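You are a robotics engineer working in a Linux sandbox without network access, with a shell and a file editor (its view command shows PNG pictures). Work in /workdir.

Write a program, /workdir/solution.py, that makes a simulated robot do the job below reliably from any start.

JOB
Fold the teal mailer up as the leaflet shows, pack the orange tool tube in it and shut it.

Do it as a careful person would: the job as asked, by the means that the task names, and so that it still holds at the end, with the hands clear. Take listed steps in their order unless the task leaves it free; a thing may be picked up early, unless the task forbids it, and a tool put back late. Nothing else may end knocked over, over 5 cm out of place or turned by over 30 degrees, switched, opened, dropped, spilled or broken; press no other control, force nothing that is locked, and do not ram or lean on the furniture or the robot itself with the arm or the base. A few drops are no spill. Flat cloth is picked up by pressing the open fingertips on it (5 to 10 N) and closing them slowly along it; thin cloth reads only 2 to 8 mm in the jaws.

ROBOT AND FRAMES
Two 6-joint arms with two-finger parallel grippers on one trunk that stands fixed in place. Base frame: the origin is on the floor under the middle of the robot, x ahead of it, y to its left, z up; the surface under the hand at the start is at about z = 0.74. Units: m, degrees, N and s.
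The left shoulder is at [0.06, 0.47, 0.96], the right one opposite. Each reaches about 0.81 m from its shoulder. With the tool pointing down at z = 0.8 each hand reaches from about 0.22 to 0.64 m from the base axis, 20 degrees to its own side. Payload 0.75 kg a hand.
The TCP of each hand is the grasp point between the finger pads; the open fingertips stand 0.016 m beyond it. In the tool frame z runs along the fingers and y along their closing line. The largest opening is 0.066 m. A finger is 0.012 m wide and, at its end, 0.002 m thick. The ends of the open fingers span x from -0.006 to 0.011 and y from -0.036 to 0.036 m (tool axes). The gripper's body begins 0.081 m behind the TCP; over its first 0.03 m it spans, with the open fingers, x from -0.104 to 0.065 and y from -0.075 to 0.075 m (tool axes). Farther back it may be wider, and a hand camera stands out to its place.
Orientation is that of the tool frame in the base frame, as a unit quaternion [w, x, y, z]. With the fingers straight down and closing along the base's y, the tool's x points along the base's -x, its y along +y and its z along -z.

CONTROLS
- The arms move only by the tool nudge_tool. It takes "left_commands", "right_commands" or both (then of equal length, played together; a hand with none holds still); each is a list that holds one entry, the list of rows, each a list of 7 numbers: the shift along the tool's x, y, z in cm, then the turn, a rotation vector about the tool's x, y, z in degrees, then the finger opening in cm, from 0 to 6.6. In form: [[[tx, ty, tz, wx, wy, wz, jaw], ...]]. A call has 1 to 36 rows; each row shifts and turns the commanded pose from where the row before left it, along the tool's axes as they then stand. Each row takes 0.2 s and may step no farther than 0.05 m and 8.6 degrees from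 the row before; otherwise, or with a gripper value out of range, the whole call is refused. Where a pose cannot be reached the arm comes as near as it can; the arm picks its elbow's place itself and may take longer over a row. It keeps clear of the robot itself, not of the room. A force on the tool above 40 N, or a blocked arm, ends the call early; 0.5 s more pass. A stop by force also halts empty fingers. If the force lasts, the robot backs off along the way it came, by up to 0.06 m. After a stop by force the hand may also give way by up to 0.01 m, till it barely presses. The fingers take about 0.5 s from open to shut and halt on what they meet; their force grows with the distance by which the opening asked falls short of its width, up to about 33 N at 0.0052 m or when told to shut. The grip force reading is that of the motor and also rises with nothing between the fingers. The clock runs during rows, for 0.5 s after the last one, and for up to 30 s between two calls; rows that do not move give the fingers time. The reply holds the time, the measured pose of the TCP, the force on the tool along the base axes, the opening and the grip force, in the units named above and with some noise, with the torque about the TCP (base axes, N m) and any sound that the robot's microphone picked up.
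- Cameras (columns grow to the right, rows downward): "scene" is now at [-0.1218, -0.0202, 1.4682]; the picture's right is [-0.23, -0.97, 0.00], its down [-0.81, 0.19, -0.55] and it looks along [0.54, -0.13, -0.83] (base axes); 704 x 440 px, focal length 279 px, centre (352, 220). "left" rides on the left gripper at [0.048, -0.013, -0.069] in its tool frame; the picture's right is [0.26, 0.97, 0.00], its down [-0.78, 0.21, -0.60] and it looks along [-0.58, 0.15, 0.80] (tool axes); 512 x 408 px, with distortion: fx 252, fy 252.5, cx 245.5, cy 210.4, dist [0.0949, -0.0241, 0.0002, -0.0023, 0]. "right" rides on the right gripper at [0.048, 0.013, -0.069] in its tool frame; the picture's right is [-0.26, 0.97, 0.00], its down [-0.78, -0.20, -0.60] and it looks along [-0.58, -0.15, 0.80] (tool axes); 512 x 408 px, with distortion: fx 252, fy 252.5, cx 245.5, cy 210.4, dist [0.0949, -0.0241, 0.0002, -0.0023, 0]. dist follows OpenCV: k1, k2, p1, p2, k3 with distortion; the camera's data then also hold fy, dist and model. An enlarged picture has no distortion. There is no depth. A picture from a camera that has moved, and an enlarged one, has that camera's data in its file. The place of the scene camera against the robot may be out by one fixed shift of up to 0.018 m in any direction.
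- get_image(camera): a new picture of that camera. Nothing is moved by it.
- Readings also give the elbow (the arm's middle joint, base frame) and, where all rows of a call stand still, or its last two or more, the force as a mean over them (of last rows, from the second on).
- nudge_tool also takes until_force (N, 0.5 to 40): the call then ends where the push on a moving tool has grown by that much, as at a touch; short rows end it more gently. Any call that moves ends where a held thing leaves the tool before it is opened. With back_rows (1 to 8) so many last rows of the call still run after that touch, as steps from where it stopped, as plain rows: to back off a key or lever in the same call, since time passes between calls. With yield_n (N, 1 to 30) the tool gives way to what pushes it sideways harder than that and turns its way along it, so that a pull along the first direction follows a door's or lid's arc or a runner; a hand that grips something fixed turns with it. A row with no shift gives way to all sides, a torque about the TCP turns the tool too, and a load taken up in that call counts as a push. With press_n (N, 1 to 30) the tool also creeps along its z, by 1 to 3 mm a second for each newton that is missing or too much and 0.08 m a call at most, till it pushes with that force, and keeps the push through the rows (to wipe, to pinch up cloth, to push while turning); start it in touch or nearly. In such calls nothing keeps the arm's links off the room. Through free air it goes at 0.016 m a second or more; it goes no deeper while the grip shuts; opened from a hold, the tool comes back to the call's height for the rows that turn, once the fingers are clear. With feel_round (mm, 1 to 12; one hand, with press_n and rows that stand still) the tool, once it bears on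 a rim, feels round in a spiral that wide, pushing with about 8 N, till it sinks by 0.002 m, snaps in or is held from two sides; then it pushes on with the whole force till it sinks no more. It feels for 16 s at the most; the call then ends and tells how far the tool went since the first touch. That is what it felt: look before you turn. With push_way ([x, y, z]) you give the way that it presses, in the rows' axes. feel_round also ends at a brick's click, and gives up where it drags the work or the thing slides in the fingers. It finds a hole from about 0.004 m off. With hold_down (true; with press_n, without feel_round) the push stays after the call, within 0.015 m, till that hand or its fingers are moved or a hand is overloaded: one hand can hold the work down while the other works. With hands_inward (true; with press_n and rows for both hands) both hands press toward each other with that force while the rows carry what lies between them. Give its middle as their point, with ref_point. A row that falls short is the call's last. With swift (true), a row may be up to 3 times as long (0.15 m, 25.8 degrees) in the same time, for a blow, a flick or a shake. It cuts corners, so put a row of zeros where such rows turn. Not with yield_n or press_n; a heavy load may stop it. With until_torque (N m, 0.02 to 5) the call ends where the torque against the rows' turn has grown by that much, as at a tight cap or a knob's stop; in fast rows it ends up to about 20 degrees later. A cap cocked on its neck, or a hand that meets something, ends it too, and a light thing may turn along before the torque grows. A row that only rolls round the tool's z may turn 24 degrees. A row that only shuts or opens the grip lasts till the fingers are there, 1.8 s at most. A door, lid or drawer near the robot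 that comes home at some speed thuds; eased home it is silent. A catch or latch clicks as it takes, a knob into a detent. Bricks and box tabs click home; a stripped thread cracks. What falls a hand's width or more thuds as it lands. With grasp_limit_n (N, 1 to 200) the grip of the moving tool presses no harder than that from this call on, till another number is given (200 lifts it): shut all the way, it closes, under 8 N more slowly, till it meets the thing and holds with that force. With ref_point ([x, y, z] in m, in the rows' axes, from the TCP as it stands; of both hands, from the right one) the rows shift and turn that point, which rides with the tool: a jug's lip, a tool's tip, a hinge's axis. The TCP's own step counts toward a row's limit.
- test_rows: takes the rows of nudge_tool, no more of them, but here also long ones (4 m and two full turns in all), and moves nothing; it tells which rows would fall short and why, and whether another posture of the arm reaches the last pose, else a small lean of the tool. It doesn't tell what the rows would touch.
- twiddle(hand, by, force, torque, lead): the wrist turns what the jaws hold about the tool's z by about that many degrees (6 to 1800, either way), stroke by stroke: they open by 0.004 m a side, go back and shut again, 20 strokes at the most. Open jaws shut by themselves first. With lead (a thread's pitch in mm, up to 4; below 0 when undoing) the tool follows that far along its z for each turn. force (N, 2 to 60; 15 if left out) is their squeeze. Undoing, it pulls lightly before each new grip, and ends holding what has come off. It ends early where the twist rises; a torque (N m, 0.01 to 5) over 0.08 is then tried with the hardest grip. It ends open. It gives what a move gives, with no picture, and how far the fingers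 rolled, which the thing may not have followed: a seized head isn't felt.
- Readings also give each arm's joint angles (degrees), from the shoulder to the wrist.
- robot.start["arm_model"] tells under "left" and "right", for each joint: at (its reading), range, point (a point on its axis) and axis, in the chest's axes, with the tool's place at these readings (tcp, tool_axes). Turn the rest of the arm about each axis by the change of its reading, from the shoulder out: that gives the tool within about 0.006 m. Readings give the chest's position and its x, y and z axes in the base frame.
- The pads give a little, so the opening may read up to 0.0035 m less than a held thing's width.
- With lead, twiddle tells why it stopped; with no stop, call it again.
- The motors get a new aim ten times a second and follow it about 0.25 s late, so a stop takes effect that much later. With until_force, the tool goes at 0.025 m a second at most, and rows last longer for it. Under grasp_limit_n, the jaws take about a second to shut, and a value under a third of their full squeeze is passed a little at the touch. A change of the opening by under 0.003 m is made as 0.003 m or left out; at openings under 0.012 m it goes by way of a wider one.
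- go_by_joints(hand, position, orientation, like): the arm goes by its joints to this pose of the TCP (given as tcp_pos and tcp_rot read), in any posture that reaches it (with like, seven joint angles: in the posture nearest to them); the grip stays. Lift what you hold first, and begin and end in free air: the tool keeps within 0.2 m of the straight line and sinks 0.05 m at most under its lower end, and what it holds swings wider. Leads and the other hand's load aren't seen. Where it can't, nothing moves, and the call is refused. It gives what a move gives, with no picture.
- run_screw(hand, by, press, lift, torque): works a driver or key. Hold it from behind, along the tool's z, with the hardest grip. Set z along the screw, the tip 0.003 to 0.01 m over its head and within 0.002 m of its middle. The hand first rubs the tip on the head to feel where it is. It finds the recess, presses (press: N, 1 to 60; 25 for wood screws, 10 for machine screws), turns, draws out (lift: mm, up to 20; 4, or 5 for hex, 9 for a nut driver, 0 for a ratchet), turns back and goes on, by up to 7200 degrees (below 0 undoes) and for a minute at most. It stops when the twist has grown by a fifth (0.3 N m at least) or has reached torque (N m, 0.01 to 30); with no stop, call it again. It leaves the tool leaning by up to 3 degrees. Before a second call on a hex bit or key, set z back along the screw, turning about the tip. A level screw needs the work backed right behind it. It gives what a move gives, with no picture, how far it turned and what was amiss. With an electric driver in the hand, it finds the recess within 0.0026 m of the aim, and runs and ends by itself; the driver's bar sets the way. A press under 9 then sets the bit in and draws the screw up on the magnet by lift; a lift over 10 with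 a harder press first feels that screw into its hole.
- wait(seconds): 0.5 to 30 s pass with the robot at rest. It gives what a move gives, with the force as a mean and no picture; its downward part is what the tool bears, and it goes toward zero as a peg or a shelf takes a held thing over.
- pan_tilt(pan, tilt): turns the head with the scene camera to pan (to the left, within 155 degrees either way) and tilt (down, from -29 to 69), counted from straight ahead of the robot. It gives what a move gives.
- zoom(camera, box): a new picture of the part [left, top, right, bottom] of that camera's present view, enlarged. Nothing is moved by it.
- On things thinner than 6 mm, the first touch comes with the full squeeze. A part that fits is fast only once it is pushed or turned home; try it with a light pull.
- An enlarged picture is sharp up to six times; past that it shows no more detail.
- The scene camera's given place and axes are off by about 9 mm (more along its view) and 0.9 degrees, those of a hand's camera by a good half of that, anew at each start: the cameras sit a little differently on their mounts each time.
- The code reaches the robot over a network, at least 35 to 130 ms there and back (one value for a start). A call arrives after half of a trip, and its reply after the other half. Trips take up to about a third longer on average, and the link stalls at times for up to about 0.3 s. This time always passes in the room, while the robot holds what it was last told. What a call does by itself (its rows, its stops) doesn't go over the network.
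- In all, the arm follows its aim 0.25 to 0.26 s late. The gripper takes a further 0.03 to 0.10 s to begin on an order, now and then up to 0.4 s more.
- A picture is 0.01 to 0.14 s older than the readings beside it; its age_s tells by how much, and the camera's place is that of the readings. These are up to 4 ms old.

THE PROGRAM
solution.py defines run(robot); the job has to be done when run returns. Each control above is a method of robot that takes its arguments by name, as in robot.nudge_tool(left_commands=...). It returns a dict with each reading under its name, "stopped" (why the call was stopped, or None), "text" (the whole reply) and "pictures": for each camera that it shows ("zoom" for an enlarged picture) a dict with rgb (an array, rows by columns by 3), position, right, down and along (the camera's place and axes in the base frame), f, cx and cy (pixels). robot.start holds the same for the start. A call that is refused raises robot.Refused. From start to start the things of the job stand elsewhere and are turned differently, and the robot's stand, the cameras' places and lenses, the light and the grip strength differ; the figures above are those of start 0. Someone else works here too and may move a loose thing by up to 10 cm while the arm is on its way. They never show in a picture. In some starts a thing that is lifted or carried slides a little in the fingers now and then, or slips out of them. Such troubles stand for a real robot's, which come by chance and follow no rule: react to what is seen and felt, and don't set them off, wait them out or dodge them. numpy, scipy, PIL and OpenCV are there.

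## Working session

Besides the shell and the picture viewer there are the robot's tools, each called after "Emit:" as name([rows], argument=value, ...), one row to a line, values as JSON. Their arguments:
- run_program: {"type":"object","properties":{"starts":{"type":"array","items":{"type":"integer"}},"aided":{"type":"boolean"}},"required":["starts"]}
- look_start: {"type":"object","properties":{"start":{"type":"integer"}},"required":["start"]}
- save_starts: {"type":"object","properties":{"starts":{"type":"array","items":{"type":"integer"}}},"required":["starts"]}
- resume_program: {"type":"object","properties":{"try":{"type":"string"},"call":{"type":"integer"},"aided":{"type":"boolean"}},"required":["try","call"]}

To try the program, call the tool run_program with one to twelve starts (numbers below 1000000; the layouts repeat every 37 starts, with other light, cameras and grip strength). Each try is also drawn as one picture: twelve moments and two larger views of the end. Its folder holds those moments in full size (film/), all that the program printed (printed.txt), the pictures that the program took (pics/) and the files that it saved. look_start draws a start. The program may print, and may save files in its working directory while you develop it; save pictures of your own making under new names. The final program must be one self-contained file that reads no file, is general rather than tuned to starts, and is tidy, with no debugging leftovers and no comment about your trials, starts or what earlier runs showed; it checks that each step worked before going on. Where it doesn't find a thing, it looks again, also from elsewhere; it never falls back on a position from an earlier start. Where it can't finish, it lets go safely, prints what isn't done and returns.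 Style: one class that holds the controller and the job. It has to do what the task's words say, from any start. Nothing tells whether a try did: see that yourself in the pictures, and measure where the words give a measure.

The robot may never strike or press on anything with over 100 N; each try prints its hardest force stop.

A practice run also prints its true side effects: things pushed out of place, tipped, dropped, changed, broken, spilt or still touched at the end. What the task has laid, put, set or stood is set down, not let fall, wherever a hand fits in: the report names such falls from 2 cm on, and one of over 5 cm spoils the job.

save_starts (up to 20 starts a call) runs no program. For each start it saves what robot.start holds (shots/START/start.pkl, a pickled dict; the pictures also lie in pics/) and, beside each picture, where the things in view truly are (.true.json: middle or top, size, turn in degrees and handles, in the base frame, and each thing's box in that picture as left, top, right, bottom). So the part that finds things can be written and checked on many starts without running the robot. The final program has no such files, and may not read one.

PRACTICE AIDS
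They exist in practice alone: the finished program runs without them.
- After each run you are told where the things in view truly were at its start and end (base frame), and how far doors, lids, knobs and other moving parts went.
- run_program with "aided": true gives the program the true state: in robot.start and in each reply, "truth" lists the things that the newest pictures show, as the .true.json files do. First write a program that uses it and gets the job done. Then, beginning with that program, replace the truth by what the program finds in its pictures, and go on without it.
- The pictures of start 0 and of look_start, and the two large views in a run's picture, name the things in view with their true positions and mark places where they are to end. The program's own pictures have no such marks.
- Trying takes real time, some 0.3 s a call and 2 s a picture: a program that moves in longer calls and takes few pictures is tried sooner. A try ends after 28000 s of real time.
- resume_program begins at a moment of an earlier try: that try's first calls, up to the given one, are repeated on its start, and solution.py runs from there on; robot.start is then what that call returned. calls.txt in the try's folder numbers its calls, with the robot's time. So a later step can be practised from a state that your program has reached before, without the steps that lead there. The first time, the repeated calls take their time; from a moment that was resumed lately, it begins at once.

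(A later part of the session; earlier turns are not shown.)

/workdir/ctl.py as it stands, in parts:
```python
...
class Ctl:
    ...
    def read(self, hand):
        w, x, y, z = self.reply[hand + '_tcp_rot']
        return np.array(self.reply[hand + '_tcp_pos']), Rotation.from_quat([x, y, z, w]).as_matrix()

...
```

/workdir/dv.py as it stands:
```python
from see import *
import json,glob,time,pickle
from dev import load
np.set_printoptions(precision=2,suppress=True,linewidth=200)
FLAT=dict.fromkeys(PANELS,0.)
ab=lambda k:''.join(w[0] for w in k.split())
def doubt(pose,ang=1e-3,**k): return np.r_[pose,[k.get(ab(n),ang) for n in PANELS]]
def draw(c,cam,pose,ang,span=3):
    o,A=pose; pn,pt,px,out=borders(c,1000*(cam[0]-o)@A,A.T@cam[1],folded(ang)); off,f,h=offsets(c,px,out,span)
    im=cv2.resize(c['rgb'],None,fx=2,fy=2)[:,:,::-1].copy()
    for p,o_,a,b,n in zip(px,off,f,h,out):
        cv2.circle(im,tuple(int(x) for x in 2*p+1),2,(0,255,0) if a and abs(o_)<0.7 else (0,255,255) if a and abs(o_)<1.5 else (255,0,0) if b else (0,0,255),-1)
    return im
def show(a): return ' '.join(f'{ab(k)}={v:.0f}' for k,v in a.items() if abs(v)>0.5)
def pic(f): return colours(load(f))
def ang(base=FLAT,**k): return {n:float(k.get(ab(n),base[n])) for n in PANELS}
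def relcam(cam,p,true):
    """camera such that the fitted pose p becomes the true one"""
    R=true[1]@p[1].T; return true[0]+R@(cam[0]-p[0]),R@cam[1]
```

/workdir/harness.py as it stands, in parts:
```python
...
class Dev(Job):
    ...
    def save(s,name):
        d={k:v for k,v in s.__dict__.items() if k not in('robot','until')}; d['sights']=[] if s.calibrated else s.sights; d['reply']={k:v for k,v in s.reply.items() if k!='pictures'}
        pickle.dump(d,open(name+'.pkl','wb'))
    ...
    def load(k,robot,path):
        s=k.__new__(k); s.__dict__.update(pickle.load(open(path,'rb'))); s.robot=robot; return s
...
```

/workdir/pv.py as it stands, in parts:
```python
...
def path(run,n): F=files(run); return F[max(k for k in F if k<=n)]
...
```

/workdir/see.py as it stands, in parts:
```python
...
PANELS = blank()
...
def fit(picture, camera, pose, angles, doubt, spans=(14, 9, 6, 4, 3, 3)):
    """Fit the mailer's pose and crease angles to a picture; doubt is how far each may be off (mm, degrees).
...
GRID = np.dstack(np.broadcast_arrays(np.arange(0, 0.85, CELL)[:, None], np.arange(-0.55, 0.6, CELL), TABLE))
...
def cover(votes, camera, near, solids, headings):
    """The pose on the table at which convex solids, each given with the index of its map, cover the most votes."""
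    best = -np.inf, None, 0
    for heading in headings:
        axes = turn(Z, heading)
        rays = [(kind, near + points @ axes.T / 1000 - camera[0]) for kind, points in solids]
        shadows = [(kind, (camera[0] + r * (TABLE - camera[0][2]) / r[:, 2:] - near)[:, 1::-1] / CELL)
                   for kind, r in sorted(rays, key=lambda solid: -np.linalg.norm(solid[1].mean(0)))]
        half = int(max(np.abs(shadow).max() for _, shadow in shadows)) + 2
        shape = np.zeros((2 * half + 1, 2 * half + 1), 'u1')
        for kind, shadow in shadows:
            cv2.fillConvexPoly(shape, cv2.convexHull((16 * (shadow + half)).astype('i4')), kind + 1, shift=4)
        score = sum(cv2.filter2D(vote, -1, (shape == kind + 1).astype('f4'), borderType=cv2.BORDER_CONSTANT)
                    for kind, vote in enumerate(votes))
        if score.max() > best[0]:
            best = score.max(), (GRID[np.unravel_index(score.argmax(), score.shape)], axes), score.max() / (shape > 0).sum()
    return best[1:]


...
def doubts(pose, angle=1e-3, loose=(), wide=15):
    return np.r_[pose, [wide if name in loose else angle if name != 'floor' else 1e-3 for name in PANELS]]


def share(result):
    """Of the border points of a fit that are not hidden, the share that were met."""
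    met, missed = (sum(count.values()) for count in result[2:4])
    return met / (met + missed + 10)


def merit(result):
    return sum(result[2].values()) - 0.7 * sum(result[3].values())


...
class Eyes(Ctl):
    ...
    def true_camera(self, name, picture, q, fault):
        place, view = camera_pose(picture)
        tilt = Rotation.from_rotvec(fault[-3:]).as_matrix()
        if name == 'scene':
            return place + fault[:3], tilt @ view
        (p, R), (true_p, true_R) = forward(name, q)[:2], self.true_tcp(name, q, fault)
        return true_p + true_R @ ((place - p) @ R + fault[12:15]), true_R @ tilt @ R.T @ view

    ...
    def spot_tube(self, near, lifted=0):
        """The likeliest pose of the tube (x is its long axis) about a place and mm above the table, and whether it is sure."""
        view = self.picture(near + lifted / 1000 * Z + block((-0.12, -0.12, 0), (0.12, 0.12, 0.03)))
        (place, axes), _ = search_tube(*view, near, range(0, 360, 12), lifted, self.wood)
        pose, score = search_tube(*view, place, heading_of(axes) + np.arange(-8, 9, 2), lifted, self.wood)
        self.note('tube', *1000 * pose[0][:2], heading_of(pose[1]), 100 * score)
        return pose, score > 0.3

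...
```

```bash
cd /workdir && python - <<'E'
s=open('see.py').read()
s=s.replace('''        score = sum(cv2.filter2D(vote, -1, (shape == kind + 1).astype('f4'), borderType=cv2.BORDER_CONSTANT)
                    for kind, vote in enumerate(votes))
        if score.max() > best[0]:
            best = score.max(), (GRID[np.unravel_index(score.argmax(), score.shape)], axes), score.max() / (shape > 0).sum()
''','''        scores = np.array([cv2.filter2D(vote, -1, (shape == kind + 1).astype('f4'), borderType=cv2.BORDER_CONSTANT)
                           for kind, vote in enumerate(votes)])
        cell = np.unravel_index(scores.sum(0).argmax(), GRID.shape[:2])
        if scores.sum(0)[cell] > best[0]:
            best = scores.sum(0)[cell], (GRID[cell], axes), scores[0][cell] / (shape == 1).sum()
''')
s=s.replace('''    """The pose on the table at which convex solids, each given with the index of its map, cover the most votes."""''','''    """The pose on the table at which convex solids, each given with the index of its map, cover the most votes.

    Also gives the mean of the first map under its solids."""''')
s=s.replace("return pose, score > 0.3","return pose, score > 0.35")
open('see.py','w').write(s)
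E
OMP_NUM_THREADS=1 python v10.py
```

```text
057_start2 36 0.54 [0.49 0.4  0.74] 0.53
057_start2 21 0.54 [0.43 0.12 0.74] 0.67
057_start4 21 0.61 [0.58 0.01 0.74] 0.73
057_start4 24 0.61 [0.58 0.01 0.74] 0.23
057_start2 42 0.54 [ 0.66 -0.03  0.74] -0.08
057_start2 44 0.54 [ 0.46 -0.5   0.74] 0.07
057_start1 21 0.62 [0.48 0.25 0.74] 0.81
057_start7 21 0.48 [0.54 0.21 0.74] 0.71
0:11mm/0.83/0.40 1:14mm/0.86/0.18 2:8mm/0.61/0.38 3:11mm/0.66/0.19 4:3mm/0.47/0.32 5:24mm/0.66/0.18 6:5mm/0.79/0.13 7:21mm/0.49/0.37 8:16mm/0.87/0.15 9:39mm/0.88/0.23 10:539mm/0.33/0.33 11:15mm/0.85/0.22 12:6mm/0.68/0.30 13:28mm/0.85/-0.04 14:20mm/0.75/0.14 15:16mm/0.82/0.15 16:6mm/0.86/0.18 17:17mm/0.85/0.16 18:23mm/0.81/0.38 19:15mm/0.86/0.15
```

```bash
cd /workdir && sed -i 's/return pose, score > 0.35/return pose, score > 0.42/' see.py
```

```text
(no output)
```

Emit:
run_program(starts=[1,2,4,7], aided=true)

```text
start 1: the program ran to its end; ended at 530 s after 325 calls; force stops 0; side effects: none; picture: runs/058_start1/film.png
truly, at the start (base frame, m): teal mailer middle [0.359, -0.017, 0.741], turned -93.0 degrees; orange tool tube middle [0.469, 0.235, 0.753], turned -21.0 degrees; teal mailer inside top [0.363, -0.017, 0.743], turned -93.0 degrees; teal mailer front wall middle [0.277, -0.013, 0.741], turned to 0.0 degrees (shut 90.0, open 0.0); teal mailer right front ear middle [0.272, -0.127, 0.741], turned to -0.0 degrees (shut 90.0, open 0.0); teal mailer right outer wall middle [0.353, -0.136, 0.741], turned to -0.0 degrees (shut 90.0, open 0.0); teal mailer right wall top middle [0.352, -0.166, 0.741], turned to 0.0 degrees (shut 90.0, open 0.0); teal mailer right inner wall middle [0.35, -0.196, 0.741], turned to 0.0 degrees (shut 90.0, open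 0.0); teal mailer left front ear middle [0.283, 0.102, 0.741], turned to -0.0 degrees (shut 90.0, open 0.0); teal mailer right back ear middle [0.435, -0.135, 0.741], turned to 0.0 degrees (shut 90.0, open 0.0); teal mailer back wall middle [0.442, -0.021, 0.741], turned to -0.0 degrees (shut 90.0, open 0.0); teal mailer left inner wall middle [0.368, 0.162, 0.741], turned to 0.0 degrees (shut 90.0, open 0.0); teal mailer left wall top middle [0.367, 0.133, 0.741], turned to 0.0 degrees (shut 90.0, open 0.0); teal mailer left outer wall middle [0.365, 0.103, 0.741], turned to -0.0 degrees (shut 90.0, open 0.0); teal mailer left back ear middle [0.446, 0.094, 0.741], turned to 0.0 degrees (shut 90.0, open 0.0); red hose plug middle [0.284, -0.319, 0.747], turned 0.0 degrees
truly, at the end (base frame, m): teal mailer middle [0.429, 0.035, 0.742], turned -105.0 degrees; orange tool tube middle [0.48, 0.409, 0.753], turned 8.0 degrees; teal mailer inside top [0.433, 0.034, 0.743], turned -105.0 degrees; yellow hose plug middle [0.374, -0.339, 0.747], turned 0.0 degrees; blue hose plug middle [0.329, -0.344, 0.747], turned 0.0 degrees; teal mailer tuck flap middle [0.516, 0.011, 0.924], turned to -0.0 degrees (shut 90.0, open 0.0); teal mailer left lid wing middle [0.529, 0.113, 0.849], turned to -1.3 degrees (shut 90.0, open 0.0); red hose plug middle [0.284, -0.319, 0.747], turned 0.0 degrees; teal mailer left front ear middle [0.4, 0.161, 0.767], turned to 7.4 degrees (shut 90.0, open 0.0); green hose plug middle [0.239, -0.449, 0.747], turned 0.0 degrees; teal mailer lid middle [0.503, 0.015, 0.848], turned to 0.1 degrees (shut 90.0, open 0.0); teal mailer right lid wing middle [0.477, -0.083, 0.849], turned to 0.0 degrees (shut 90.0, open 0.0); hose chart middle [0.657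, -0.575, 0.873], turned -90.0 degrees; teal mailer front wall middle [0.367, 0.051, 0.767], turned to 74.2 degrees (shut 90.0, open 0.0); teal mailer left wall top middle [0.467, 0.18, 0.742], turned to 1.0 degrees (shut 90.0, open 0.0); teal mailer left outer wall middle [0.46, 0.151, 0.742], turned to -0.0 degrees (shut 90.0, open 0.0)
truly, parts that move: teal mailer front wall turns from 90 (shut) to 0 (open) degrees: 0 at the start, 0 to 133.1 on the way, 74.2 at the end; teal mailer right front ear turns from 90 (shut) to 0 (open) degrees: -0 at the start, -0.2 to 0.6 on the way, -0.2 at the end; teal mailer right outer wall turns from 90 (shut) to 0 (open) degrees: -0 at the start, -0.1 to 0.4 on the way, 0.1 at the end; teal mailer right wall top turns from 90 (shut) to 0 (open) degrees: 0 at the start, -0.4 to 0.6 on the way, -0.1 at the end; teal mailer right inner wall turns from 90 (shut) to 0 (open) degrees: 0 at the start, 0 to 0.4 on the way, 0.1 at the end; teal mailer left front ear turns from 90 (shut) to 0 (open) degrees: -0 at the start, -0.1 to 35 on the way, 7.4 at the end; teal mailer right back ear turns from 90 (shut) to 0 (open) degrees: 0 at the start, -27.8 to 0 on the way, -11.7 at the end; teal mailer back wall turns from 90 (shut) to 0 (open) degrees: -0 at the start, -0 to 148.3 on the way, 77.9 at the end
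While trying to raise the back wall: the left back ear did not come up
While trying to raise the front wall: the front wall has slipped from the jaws
While trying to raise the front wall: the front wall has slipped from the jaws
While trying to raise the front wall: the front wall has slipped from the jaws
FAILED the mailer is not where it was expected
{'slide the mailer': 4, 'raise the back wall': 2, 'raise the front wall': 3}

start 2: the program ran to its end; ended at 671 s after 409 calls; force stops 0; side effects: none; picture: runs/058_start2/film.png
truly, at the start (base frame, m): teal mailer middle [0.255, -0.02, 0.742], turned -112.0 degrees; orange tool tube middle [0.431, 0.122, 0.755], turned 177.0 degrees; teal mailer inside top [0.258, -0.022, 0.743], turned -112.0 degrees; teal mailer right lid wing middle [0.371, -0.176, 0.741], turned to 0.0 degrees (shut 90.0, open 0.0); teal mailer lid middle [0.407, -0.081, 0.742], turned to -0.0 degrees (shut 90.0, open 0.0); teal mailer tuck flap middle [0.48, -0.11, 0.742], turned to -0.0 degrees (shut 90.0, open 0.0); teal mailer right back ear middle [0.288, -0.157, 0.741], turned to 0.0 degrees (shut 90.0, open 0.0); teal mailer back wall middle [0.332, -0.051, 0.742], turned to 0.0 degrees (shut 90.0, open 0.0); teal mailer left inner wall middle [0.321, 0.146, 0.742], turned to 0.0 degrees (shut 90.0, open 0.0); teal mailer left wall top middle [0.31, 0.119, 0.742], turned to -0.0 degrees (shut 90.0, open 0.0); teal mailer left outer wall middle [0.299, 0.091, 0.742], turned to -0.0 degrees (shut 90.0, open 0.0); teal mailer left back ear middle [0.373, 0.056, 0.742], turned to 0.0 degrees (shut 90.0, open 0.0); teal mailer left lid wing middle [0.446, 0.013, 0.742], turned to 0.0 degrees (shut 90.0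, open 0.0); teal mailer left front ear middle [0.221, 0.117, 0.742], turned to -0.0 degrees (shut 90.0, open 0.0); teal mailer right outer wall middle [0.21, -0.132, 0.742], turned to -0.0 degrees (shut 90.0, open 0.0); teal mailer right inner wall middle [0.188, -0.187, 0.742], turned to -0.0 degrees (shut 90.0, open 0.0)
truly, at the end (base frame, m): teal mailer middle [0.257, -0.008, 0.741], turned -94.0 degrees; orange tool tube middle [0.494, 0.406, 0.753], turned -153.0 degrees; teal mailer inside top [0.261, -0.009, 0.743], turned -94.0 degrees; teal mailer right lid wing middle [0.305, -0.113, 0.851], turned to 0.0 degrees (shut 90.0, open 0.0); yellow hose plug middle [0.374, -0.439, 0.747], turned 0.0 degrees; blue hose plug middle [0.329, -0.444, 0.747], turned 0.0 degrees; red hose plug middle [0.284, -0.419, 0.747], turned 0.0 degrees; teal mailer right back ear middle [0.313, -0.126, 0.767], turned to -20.0 degrees (shut 90.0, open 0.0); teal mailer tuck flap middle [0.311, -0.012, 0.927], turned to 0.2 degrees (shut 90.0, open 0.0); teal mailer right inner wall middle [0.243, -0.187, 0.742], turned to 0.1 degrees (shut 90.0, open 0.0); teal mailer lid middle [0.312, -0.013, 0.849], turned to 0.3 degrees (shut 90.0, open 0.0); teal mailer right wall top middle [0.245, -0.158, 0.742], turned to -0.1 degrees (shut 90.0, open 0.0); teal mailer right outer wall middle [0.248, -0.128, 0.742], turned to 0.2 degrees (shut 90.0, open 0.0); leaflet middle [0.675, -0.082, 0.873], turned -84.0 degrees; teal mailer right front ear middle [0.185, -0.118, 0.766], turned to -0.2 degrees (shut 90.0, open 0.0); teal mailer back wall middle [0.313, -0.013, 0.768], turned to 90.3 degrees (shut 90.0, open 0.0)
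truly, parts that move: teal mailer right lid wing turns from 90 (shut) to 0 (open) degrees: 0 at the start, -0.1 to 0 on the way, 0 at the end; teal mailer lid turns from 90 (shut) to 0 (open) degrees: -0 at the start, -4.6 to 2.3 on the way, 0.3 at the end; teal mailer tuck flap turns from 90 (shut) to 0 (open) degrees: -0 at the start, -0 to 0.3 on the way, 0.2 at the end; teal mailer right back ear turns from 90 (shut) to 0 (open) degrees: 0 at the start, -40.2 to 0.2 on the way, -20 at the end; teal mailer back wall turns from 90 (shut) to 0 (open) degrees: 0 at the start, 0 to 151.5 on the way, 90.3 at the end; teal mailer left inner wall turns from 90 (shut) to 0 (open) degrees: 0 at the start, 0 to 0.4 on the way, 0.1 at the end; teal mailer left wall top turns from 90 (shut) to 0 (open) degrees: -0 at the start, -0.3 to 1.2 on the way, -0.1 at the end; teal mailer left outer wall turns from 90 (shut) to 0 (open) degrees: -0 at the start, -0.1 to 0.2 on the way, 0 at the end
While trying to raise the front wall: the front wall has slipped from the jaws
While trying to raise the front wall: the front wall has slipped from the jaws
While trying to raise the front wall: the front wall has slipped from the jaws
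While trying to slide the mailer: the mailer has been moved
While trying to slide the mailer: the right hand finds no hold on the mailer
While trying to slide the mailer: the right hand finds no hold on the mailer
While trying to slide the mailer: the right hand finds no hold on the mailer
While trying to slide the mailer: the right hand finds no hold on the mailer
While trying to slide the mailer: the right hand finds no hold on the mailer
While trying to slide the mailer: the right hand finds no hold on the mailer
While trying to slide the mailer: the right hand finds no hold on the mailer
While trying to slide the mailer: the right hand finds no hold on the mailer
While trying to slide the mailer: the right hand finds no hold on the mailer
FAILED could not slide the mailer
{'slide the mailer': 17, 'raise the back wall': 2, 'raise the front wall': 3}

start 4: the program ran to its end; ended at 657 s after 389 calls; force stops 0; side effects: none; picture: runs/058_start4/film.png
truly, at the start (base frame, m): teal mailer middle [0.338, -0.158, 0.741], turned -99.0 degrees; orange tool tube middle [0.588, 0.007, 0.753], turned 170.0 degrees; teal mailer inside top [0.342, -0.158, 0.743], turned -99.0 degrees; drilled hub middle [0.439, 0.588, 0.754], turned -110.0 degrees; pin block middle [0.478, 0.485, 0.752], turned -90.0 degrees; studded hub middle [0.457, 0.867, 0.764], turned -76.0 degrees; teal mailer right outer wall middle [0.319, -0.276, 0.741], turned to -0.0 degrees (shut 90.0, open 0.0); teal mailer right wall top middle [0.315, -0.306, 0.741], turned to 0.0 degrees (shut 90.0, open 0.0); teal mailer right back ear middle [0.401, -0.284, 0.741], turned to 0.0 degrees (shut 90.0, open 0.0); teal mailer right inner wall middle [0.31, -0.335, 0.741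], turned to 0.0 degrees (shut 90.0, open 0.0); teal mailer right front ear middle [0.24, -0.258, 0.741], turned to -0.0 degrees (shut 90.0, open 0.0); teal mailer back wall middle [0.421, -0.171, 0.741], turned to -0.0 degrees (shut 90.0, open 0.0); teal mailer front wall middle [0.257, -0.145, 0.741], turned to 0.0 degrees (shut 90.0, open 0.0); teal mailer right lid wing middle [0.486, -0.284, 0.741], turned to 0.0 degrees (shut 90.0, open 0.0); bushed flex ring middle [0.568, 0.855, 0.746], turned -65.0 degrees; teal mailer lid middle [0.501, -0.184, 0.741], turned to -0.0 degrees (shut 90.0, open 0.0)
truly, at the end (base frame, m): teal mailer middle [0.425, 0.002, 0.742], turned -91.0 degrees; orange tool tube middle [0.494, 0.341, 0.753], turned -161.0 degrees; teal mailer inside top [0.429, 0.002, 0.743], turned -91.0 degrees; teal mailer right lid wing middle [0.503, -0.1, 0.848], turned to 0.0 degrees (shut 90.0, open 0.0); teal mailer left lid wing middle [0.506, 0.102, 0.848], turned to -1.3 degrees (shut 90.0, open 0.0); teal mailer right inner wall middle [0.423, -0.177, 0.742], turned to 0.2 degrees (shut 90.0, open 0.0); teal mailer tuck flap middle [0.521, 0.001, 0.923], turned to -0.0 degrees (shut 90.0, open 0.0); teal mailer left inner wall middle [0.427, 0.181, 0.741], turned to 0.2 degrees (shut 90.0, open 0.0); teal mailer right back ear middle [0.49, -0.113, 0.765], turned to -11.0 degrees (shut 90.0, open 0.0); teal mailer left back ear middle [0.491, 0.116, 0.766], turned to -6.6 degrees (shut 90.0, open 0.0); teal mailer right wall top middle [0.423, -0.148, 0.742], turned to -0.2 degrees (shut 90.0, open 0.0); teal mailer left wall top middle [0.427, 0.152, 0.742], turned to -0.2 degrees (shut 90.0, open 0.0); teal mailer right front ear middle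 [0.361, -0.112, 0.766], turned to -0.3 degrees (shut 90.0, open 0.0); pin block middle [0.478, 0.485, 0.752], turned -90.0 degrees; teal mailer right outer wall middle [0.424, -0.118, 0.742], turned to 0.0 degrees (shut 90.0, open 0.0); teal mailer left front ear middle [0.367, 0.117, 0.767], turned to 7.4 degrees (shut 90.0, open 0.0)
truly, parts that move: teal mailer right outer wall turns from 90 (shut) to 0 (open) degrees: -0 at the start, -0.1 to 0.4 on the way, 0 at the end; teal mailer right wall top turns from 90 (shut) to 0 (open) degrees: 0 at the start, -0.5 to 0.9 on the way, -0.2 at the end; teal mailer right back ear turns from 90 (shut) to 0 (open) degrees: 0 at the start, -27.8 to 0.2 on the way, -11 at the end; teal mailer right inner wall turns from 90 (shut) to 0 (open) degrees: 0 at the start, 0 to 0.5 on the way, 0.2 at the end; teal mailer right front ear turns from 90 (shut) to 0 (open) degrees: -0 at the start, -0.3 to 0.6 on the way, -0.3 at the end; teal mailer back wall turns from 90 (shut) to 0 (open) degrees: -0 at the start, -0 to 148.1 on the way, 78.1 at the end; teal mailer front wall turns from 90 (shut) to 0 (open) degrees: 0 at the start, 0 to 134.1 on the way, 75.9 at the end; teal mailer right lid wing turns from 90 (shut) to 0 (open) degrees: 0 at the start, 0 to 0.1 on the way, 0 at the end
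While trying to raise the front wall: it found no way there; nothing moved
While trying to raise the front wall: the front wall has slipped from the jaws
While trying to raise the front wall: the front wall has slipped from the jaws
While trying to raise the front wall: the front wall has slipped from the jaws
While trying to raise the front wall: the front wall has slipped from the jaws
FAILED could not raise the front wall
{'slide the mailer': 7, 'raise the front wall': 6}

start 7: the program ran to its end; ended at 1317 s after 786 calls; force stops 4, the hardest at 45 N; side effects: none; picture: runs/058_start7/film.png
truly, at the start (base frame, m): teal mailer middle [0.402, -0.082, 0.741], turned -127.0 degrees; orange tool tube middle [0.518, 0.199, 0.753], turned 27.0 degrees; teal mailer inside top [0.405, -0.084, 0.743], turned -127.0 degrees; teal mailer right outer wall middle [0.33, -0.178, 0.741], turned to -0.0 degrees (shut 90.0, open 0.0); teal mailer right wall top middle [0.312, -0.202, 0.741], turned to 0.0 degrees (shut 90.0, open 0.0); teal mailer right front ear middle [0.268, -0.125, 0.741], turned to -0.0 degrees (shut 90.0, open 0.0); teal mailer right inner wall middle [0.294, -0.225, 0.741], turned to 0.0 degrees (shut 90.0, open 0.0); teal mailer right back ear middle [0.398, -0.223, 0.741], turned to 0.0 degrees (shut 90.0, open 0.0); teal mailer front wall middle [0.336, -0.032, 0.741], turned to 0.0 degrees (shut 90.0, open 0.0); teal mailer back wall middle [0.468, -0.132, 0.741], turned to -0.0 degrees (shut 90.0, open 0.0); teal mailer right lid wing middle [0.474, -0.262, 0.741], turned to 0.0 degrees (shut 90.0, open 0.0); teal mailer left front ear middle [0.405, 0.059, 0.741], turned to -0.0 degrees (shut 90.0, open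 0.0); red hose plug middle [0.334, -0.369, 0.747], turned 0.0 degrees; teal mailer lid middle [0.533, -0.18, 0.741], turned to -0.0 degrees (shut 90.0, open 0.0); teal mailer left outer wall middle [0.474, 0.014, 0.741], turned to -0.0 degrees (shut 90.0, open 0.0); blue hose plug middle [0.379, -0.394, 0.747], turned 0.0 degrees
truly, at the end (base frame, m): teal mailer middle [0.419, 0.009, 0.741], turned -91.0 degrees; orange tool tube middle [0.487, 0.408, 0.753], turned 57.0 degrees; teal mailer inside top [0.423, 0.009, 0.743], turned -91.0 degrees; teal mailer left inner wall middle [0.42, 0.136, 0.811], turned to 52.0 degrees (shut 90.0, open 0.0); teal mailer right lid wing middle [0.509, -0.093, 0.845], turned to 0.9 degrees (shut 90.0, open 0.0); teal mailer left lid wing middle [0.511, 0.109, 0.845], turned to 0.8 degrees (shut 90.0, open 0.0); yellow hose plug middle [0.424, -0.389, 0.747], turned 0.0 degrees; teal mailer left wall top middle [0.42, 0.141, 0.783], turned to 6.5 degrees (shut 90.0, open 0.0); blue hose plug middle [0.379, -0.394, 0.747], turned 0.0 degrees; red hose plug middle [0.334, -0.369, 0.747], turned 0.0 degrees; teal mailer right inner wall middle [0.417, -0.17, 0.742], turned to 0.2 degrees (shut 90.0, open 0.0); teal mailer right wall top middle [0.418, -0.141, 0.742], turned to -0.2 degrees (shut 90.0, open 0.0); teal mailer left outer wall middle [0.42, 0.121, 0.761], turned to 46.9 degrees (shut 90.0, open 0.0); teal mailer left back ear middle [0.461, 0.098, 0.773], turned to 91.5 degrees (shut 90.0, open 0.0); teal mailer left front ear middle [0.377, 0.107, 0.773], turned to 72.1 degrees (shut 90.0, open 0.0); teal mailer right back ear middle [0.459, -0.081, 0.773], turned to 91.1 degrees (shut 90.0, open 0.0)
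truly, parts that move: teal mailer right outer wall turns from 90 (shut) to 0 (open) degrees: -0 at the start, -0.1 to 1 on the way, 0 at the end; teal mailer right wall top turns from 90 (shut) to 0 (open) degrees: 0 at the start, -0.5 to 0.7 on the way, -0.2 at the end; teal mailer right front ear turns from 90 (shut) to 0 (open) degrees: -0 at the start, -0.4 to 172 on the way, 91.8 at the end; teal mailer right inner wall turns from 90 (shut) to 0 (open) degrees: 0 at the start, 0 to 0.5 on the way, 0.2 at the end; teal mailer right back ear turns from 90 (shut) to 0 (open) degrees: 0 at the start, -27.6 to 172 on the way, 91.1 at the end; teal mailer front wall turns from 90 (shut) to 0 (open) degrees: 0 at the start, 0 to 134.4 on the way, 70.2 at the end; teal mailer back wall turns from 90 (shut) to 0 (open) degrees: -0 at the start, -0 to 147.9 on the way, 71.2 at the end; teal mailer right lid wing turns from 90 (shut) to 0 (open) degrees: 0 at the start, 0 to 1.2 on the way, 0.9 at the end
While trying to put the tube aside: the tube has been moved
While trying to raise the front wall: the front wall has slipped from the jaws
While trying to raise the front wall: the front wall has slipped from the jaws
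While trying to raise the front wall: stopped in row 3 (left hand): the force on the tool passed its limit at 40 N (the readings are from after the stop); the commanded pose is now the measured one
While trying to raise the front wall: the front wall has slipped from the jaws
While trying to fold the left side: stopped in row 3 (left hand): the force on the tool passed its limit at 45 N (the readings are from after the stop); the commanded pose is now the measured one
While trying to fold the left side: stopped in row 2 (left hand): the force on the tool passed its limit at 42 N (the readings are from after the stop); the commanded pose is now the measured one
While trying to fold the left side: stopped in row 6 (left hand): the force on the tool passed its limit at 40 N (the readings are from after the stop); the commanded pose is now the measured one
While trying to slide the mailer: the mailer is not where it was expected
FAILED the mailer is not where it was expected
{'put the tube aside': 2, 'slide the mailer': 11, 'raise the front wall': 4, 'ease the front wall for the left front ear': 3, 'ease the front wall for the right front ear': 3, 'bring the front wall upright': 2, 'fold the left side': 3}
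```

```bash
cd /workdir && sed -n '1,200p' runs/058_start1/log.txt | cut -c1-170 | grep -v '^#[0-9]* [0-9]*s adjust' | head -90
```

```text
#19 26s bench 308.0 642.0 100.0 63.1
#20 26s tube 477.0 239.0 -22.0 85.3 true 469 235 -21 z13 t0
#21 26s tube 477.0 239.0 -22.0 86.1 true 469 235 -21 z13 t0
#21 26s STEP put the tube aside 
#24 34s tube 477.0 239.0 -22.0 71.4 true 469 235 -21 z13 t0
#27 39s took 26.6 |  | M[-5  0  0] -0 t0 lerr[ 4 -2  4]
#35 51s look 364 -17 -3 sh0.93 n300 M[-5  0 -1] -0 t0 |
#36 51s tube 486.0 416.0 6.0 79.5 true 480 409 8 z13 t0
#36 51s STEP slide the mailer 
#40 62s look 364 -17 -3 sh0.91 n246 M[-5  0 -1] -0 t0 |
#44 68s look 352 -3 -0 sh0.92 n230 M[-5  0 -1] 0 t0 |
#46 69s look 344 0 -0 sh0.88 n229 M[-4  1 -1] 0 t0 |
#50 75s look 345 1 -0 sh0.92 n299 M[-4  1  0] 0 t0 |
#51 75s tube 486.0 416.0 6.0 79.0 true 480 409 8 z13 t0
#51 75s STEP measure the arms 
#87 137s look 347 1 -0 sh0.92 n298 M[-6  1  0] 0 t0 |
#88 137s tube 489.0 416.0 6.0 76.8 true 480 409 8 z13 t0
#88 137s STEP raise the back wall 
#91 148s look 347 1 -0 sh0.92 n232 M[-6  1  0] 0 t0 |
#94 152s look 347 1 -0 sh0.93 n260 M[-6  1 -1] 0 t0 |
#99 162s pry 1.2 -1.4 |  | M[-6 -1  0] -1 t0 lerr[4 0 2]
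#101 165s pried  | lbe=5 | M[-5 -2  0] -2 t0 lerr[-5 -8  0]
#104 169s look 348 -1 -2 sh0.91 n271 M[-6  0 -1] -0 t0 | lbe=6
#107 176s look 347 -3 -2 sh0.91 n312 M[-6  0  0] -0 t0 | lbe=6
#108 176s tube 489.0 416.0 6.0 78.8 true 480 409 8 z13 t0
#108 176s STEP raise the back wall 
#111 182s look 347 -3 -2 sh0.90 n246 M[-6  0  0] -0 t0 | lbe=6
#114 186s look 347 -3 -2 sh0.91 n269 M[-6  1 -1] -0 t0 | lbe=6
#119 193s pry 1.3 -0.6 | lbe=6 | M[-6  0  0] -0 t0
#121 197s pried  | lbe=47 | M[-6 -1  0] -0 t0 lerr[-6 -7 -2]
#124 201s look 347 -4 -2 sh0.93 n280 M[-6  0 -1] 0 t0 | lbe=21
#128 210s under 96.1 95.0 1.7 | lbe=34 | M[-6  0  0] 0 t0 lerr[ 2  6 -1]
#130 214s up 92.1 95.6 21.4 | bw=31 lbe=30 | M[-6  0  0] 0 t0 lerr[ 6  7 -4]
#133 217s in 100.7 81.1 3.4 | bw=13 lbe=27 | M[-6  0  0] -1 t0 lerr[ 2  5 -3]
#140 226s arc 77.3 73.8 41.4 | bw=66 lbe=22 | M[-6  0  0] -1 t0 lerr[-2 -2  3]
#142 227s grip 75.3 74.6 42.2 2.6 | bw=64 lbe=18 | M[-6  1  0] 0 t0 lerr[-3 -1  4]
#147 236s alone 52.8 75.0 47.0 | bw=92 lbe=8 | M[-8  1  0] -1 t0 lerr[-10  -2   3]
#148 239s tipped 25.6 75.5 35.4 2.6 lerr[ 0 -2  3]
#149 239s look 345 -3 -4 sh0.79 n248 M[-7  0  0] -0 t0 | bw=130(131) lbe=21(0)
#156 256s look 342 -4 -4 sh0.79 n297 M[-5  0 -1] 0 t0 | bw=142 lbe=21(-16) rbe=-15
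#156 256s pressed 14.0 3.2 27.2 6.7 30.6 rerr[ 4 -4  5]
#158 258s look 342 -5 -4 sh0.74 n282 M[-6  0 -1] 0 t0 | bw=145 lbe=21(-23) rbe=-22
#158 258s pressed 16.8 0.7 25.8 6.6 29.0 rerr[ 4 -2  3]
#160 260s look 341 -5 -4 sh0.73 n274 M[-6  0 -1] 0 t0 | bw=146 lbe=21(-27) rbe=-26
#160 260s pressed 17.4 -0.7 25.3 6.7 28.2 rerr[ 4 -2  3]
#162 262s look 341 -6 -4 sh0.78 n290 M[-6  1 -1] 0 t0 | bw=147 lbe=21(-28) rbe=-28
#162 262s pressed 16.8 -1.6 25.0 6.6 27.8 rerr[ 4 -2  2]
#166 270s look 330 -7 -6 sh0.91 n253 M[-7  0  0] -0 t0 | bw=87 lbe=-5? rbe=-14(-12)
#167 270s tube 489.0 416.0 6.0 78.0 true 480 409 8 z13 t0
#167 270s STEP slide the mailer 
#171 280s look 330 -7 -6 sh0.90 n239 M[-7  0  0] -0 t0 | bw=87? lbe=-5 rbe=-14(-12)
#175 288s look 415 -0 -1 sh0.88 n277 M[-8  0  1] -0 t0 | bw=86? lbe=-6 rbe=-14(-12)
#177 289s look 419 -0 -0 sh0.88 n277 M[-8  0  1] 0 t0 | bw=86? lbe=-6 rbe=-14(-12)
#181 294s look 419 -0 -0 sh0.88 n293 M[-8  0  0] 0 t0 | bw=86? lbe=-5 rbe=-14(-12)
#182 294s tube 489.0 416.0 6.0 78.2 true 480 409 8 z13 t0
#182 294s STEP raise the front wall 
#185 303s look 419 -0 -0 sh0.89 n244 M[-8  0 -1] 0 t0 | bw=86 lbe=-6 rbe=-15(-12)
#188 306s look 419 1 -0 sh0.87 n251 M[-7  0 -1] 0 t0 | bw=85 lbe=-6 rbe=-15(-12)
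#193 317s pry 1.7 0.9 | bw=85 lbe=-5 rbe=-12 | M[-7  0  0] 0 t0
#195 320s pried  | bw=85 lbe=-5 lfe=35 rbe=-12 | M[-7  0  0] 0 t0
#198 325s look 419 -0 0 sh0.87 n252 M[-7  1  0] -0 t0 | bw=85 lfe=12 lbe=-5 rbe=-15(-12)
#202 335s under 91.6 94.1 2.4 | bw=85 fw=3 lbe=-5 lfe=34 rbe=-12 | M[-7  1  0] -0 t0 lerr[3 5 0]
#204 338s up 89.8 94.6 14.5 | bw=85 fw=26 lbe=-5 lfe=22 rbe=-12 | M[-7  0  0] -0 t0 lerr[ -4   6 -11]
#207 342s in 97.0 81.1 3.0 | bw=85 fw=14 lbe=-5 lfe=27 rbe=-12 | M[-7  0  0] -0 t0 lerr[ 2  5 -3]
#214 350s arc 76.0 74.4 43.8 | bw=85 fw=71 lbe=-5 lfe=15 rbe=-12 | M[-7  0  0] -0 t0 lerr[ 3 -2  5]
#216 351s grip 69.8 76.2 44.3 2.6 | bw=84 fw=65 lbe=-5 lfe=15 rbe=-12 | M[-3 -1  0] -3 t0 lerr[8 0 6] rerr[ 2 -2  2]
#221 360s alone 54.9 76.7 48.2 | bw=84 fw=84 lbe=-5 lfe=12 | M[1 2 1] -0 t0 lerr[8 0 4]
#222 364s tipped 26.3 78.0 38.5 2.6 lerr[0 1 6]
#223 364s look 426 3 1 sh0.89 n289 M[-8  1 -1] 0 t0 | fw=105(127) bw=84 lfe=12(1) lbe=-4 lw=-4(-1) rbe=-13?
#226 369s look 443 39 -14 sh0.68 n306 M[-7 -2 -1] -0 t0 | fw=66 bw=82? lfe=9 lbe=-6 rbe=-12?
#227 369s tube 489.0 416.0 6.0 76.9 true 480 409 8 z13 t0
#227 369s STEP slide the mailer 
#231 382s look 443 39 -14 sh0.67 n300 M[-8 -2 -1] -0 t0 | fw=66? bw=83 lfe=9 lbe=-7 rbe=-12
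#235 388s look 424 9 -3 sh0.64 n278 M[-8  0  0] 1 t0 | fw=65? bw=81? lfe=9 lbe=-6 rbe=-13
#237 390s look 422 5 -1 sh0.64 n273 M[-8  1  0] -0 t0 | fw=65? bw=81? lfe=9 lbe=-5 rbe=-13
#239 392s look 418 -1 -0 sh0.64 n274 M[-8  1  0] 0 t0 | fw=65? bw=81? lfe=9 lbe=-6 rbe=-13(-12)
#243 397s look 419 -1 -0 sh0.65 n294 M[-8  1 -1] 0 t0 | fw=65? bw=80? lfe=9? lbe=-5 rbe=-13
#244 397s tube 489.0 416.0 6.0 78.0 true 480 409 8 z13 t0
#244 397s STEP raise the front wall 
#247 405s look 419 -1 -0 sh0.64 n249 M[-8  1 -1] 0 t0 | fw=65 bw=81 lfe=8 lbe=-6 rbe=-14(-12)
#250 409s look 419 -1 -0 sh0.63 n247 M[-8  1 -1] 0 t0 | fw=65 bw=80 lfe=9 lbe=-6 rbe=-14(-12)
#254 420s in 81.6 75.9 37.3 | bw=80 fw=65 lbe=-5 lfe=9 rbe=-12 | M[-8  1  0] 0 t0
#258 423s arc 79.7 76.4 36.9 | bw=80 fw=66 lbe=-5 lfe=9 rbe=-12 | M[-8  1  0] 0 t0
#260 424s grip 75.9 76.0 38.9 2.9 | bw=80 fw=65 lbe=-5 lfe=9 rbe=-12 | M[-8  1  0] 0 t0
#265 433s alone 58.6 77.8 42.2 | bw=80 fw=89 lbe=-5 lfe=8 | M[-7  2  1] 0 t0 lerr[ 4  1 -2]
#266 437s tipped 31.5 79.2 30.8 3.2 lerr[-6  2 -1]
#267 437s look 420 1 -0 sh0.87 n290 M[-8  1 -1] 0 t0 | fw=112(133) bw=79 lbe=-5 rbe=-13
#270 443s look 436 34 -15 sh0.77 n226 M[-8 -2 -1] -1 t0 | fw=5(72) bw=81? lfe=26(8) lbe=-7? rbe=-11?
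#271 443s tube 489.0 416.0 6.0 76.6 true 480 409 8 z13 t0
#271 443s STEP slide the mailer 
```

```bash
cd /workdir && OMP_NUM_THREADS=1 python pv.py 3 0.75 058_start1:223,226,243,267,270,162
```

```text
(no output)
```

View /workdir/m.png

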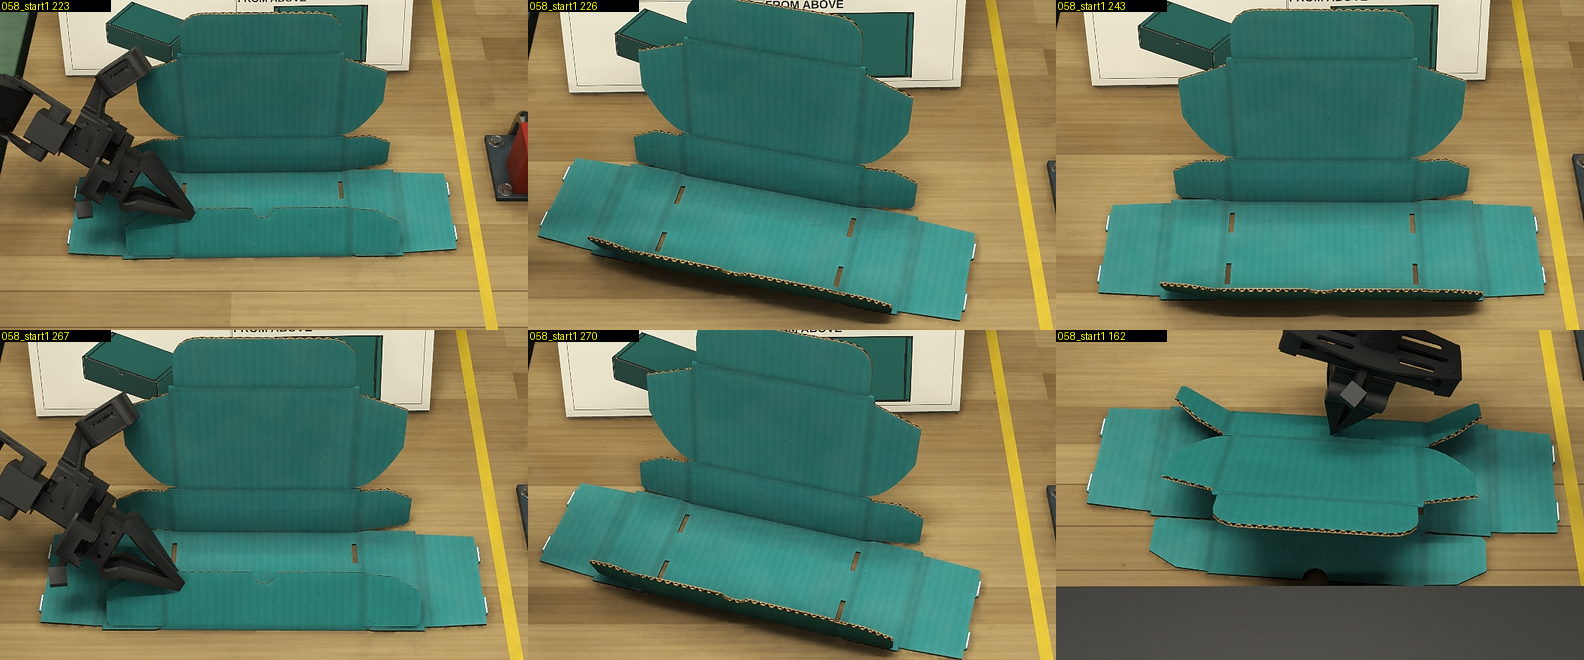

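```bash
cd /workdir && cat > v12.py <<'E'
from dv import *
import pv,sys
from PIL import Image
L=[]
for run,n,st,A in(('058_start1',243,'c243',dict(fw=65,bw=80,lfe=9,lbe=-5,rbe=-12)),('058_start1',270,'c270',dict(fw=72,bw=79,lfe=8,lbe=-5,rbe=-12))):
    d=pickle.load(open(f'runs/{run}/{st}.pkl','rb')); p=pic(pv.path(run,n)); e=Eyes(); cam=e.true_camera('scene',p,None,d['fault']['scene'])
    r=fit(p,cam,(d['origin'],d['axes']),ang(**A),doubts([4,4,.3,.2,.2,1],1),(6,4,3,3)); print(show(r[1]),share(r),merit(r),{ab(k):(int(r[2][k]),int(r[3][k])) for k in PANELS if r[3][k]>3})
    L.append(draw(p,cam,*r[:2])[500:880,:,::-1]); L.append(np.dstack([cv2.resize(p[k],None,fx=2,fy=2)[500:880]*255 for k in('grey','teal','teal')]).astype('u1'))
Image.fromarray(np.vstack(L[:3])).save('m.png')
print(p['rgb'][395:425:3,400])
E
OMP_NUM_THREADS=1 python v12.py
```

```text
fw=66 bw=79 l=-1 lfe=9 lbe=-5 lw=-1 rbe=-12 0.6495535714285714 188.10000000000002 {'fw': (34, 70), 'l': (0, 6), 't': (33, 19), 'lfe': (12, 12), 'lo': (12, 4), 'rfe': (12, 20), 'ro': (8, 13)}
fw=72 bw=79 lfe=8 lbe=-5 lw=-1 rbe=-12 0.667447306791569 192.60000000000002 {'fw': (33, 70), 'l': (1, 4), 't': (21, 9), 'lfe': (12, 12), 'rfe': (12, 13), 'ro': (9, 13)}
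[[18 42 31]
 [18 39 30]
 [18 36 27]
 [14 29 22]
 [34 33 23]
 [40 32 20]
 [41 33 22]
 [48 38 24]
 [67 55 34]
 [93 77 49]]
```

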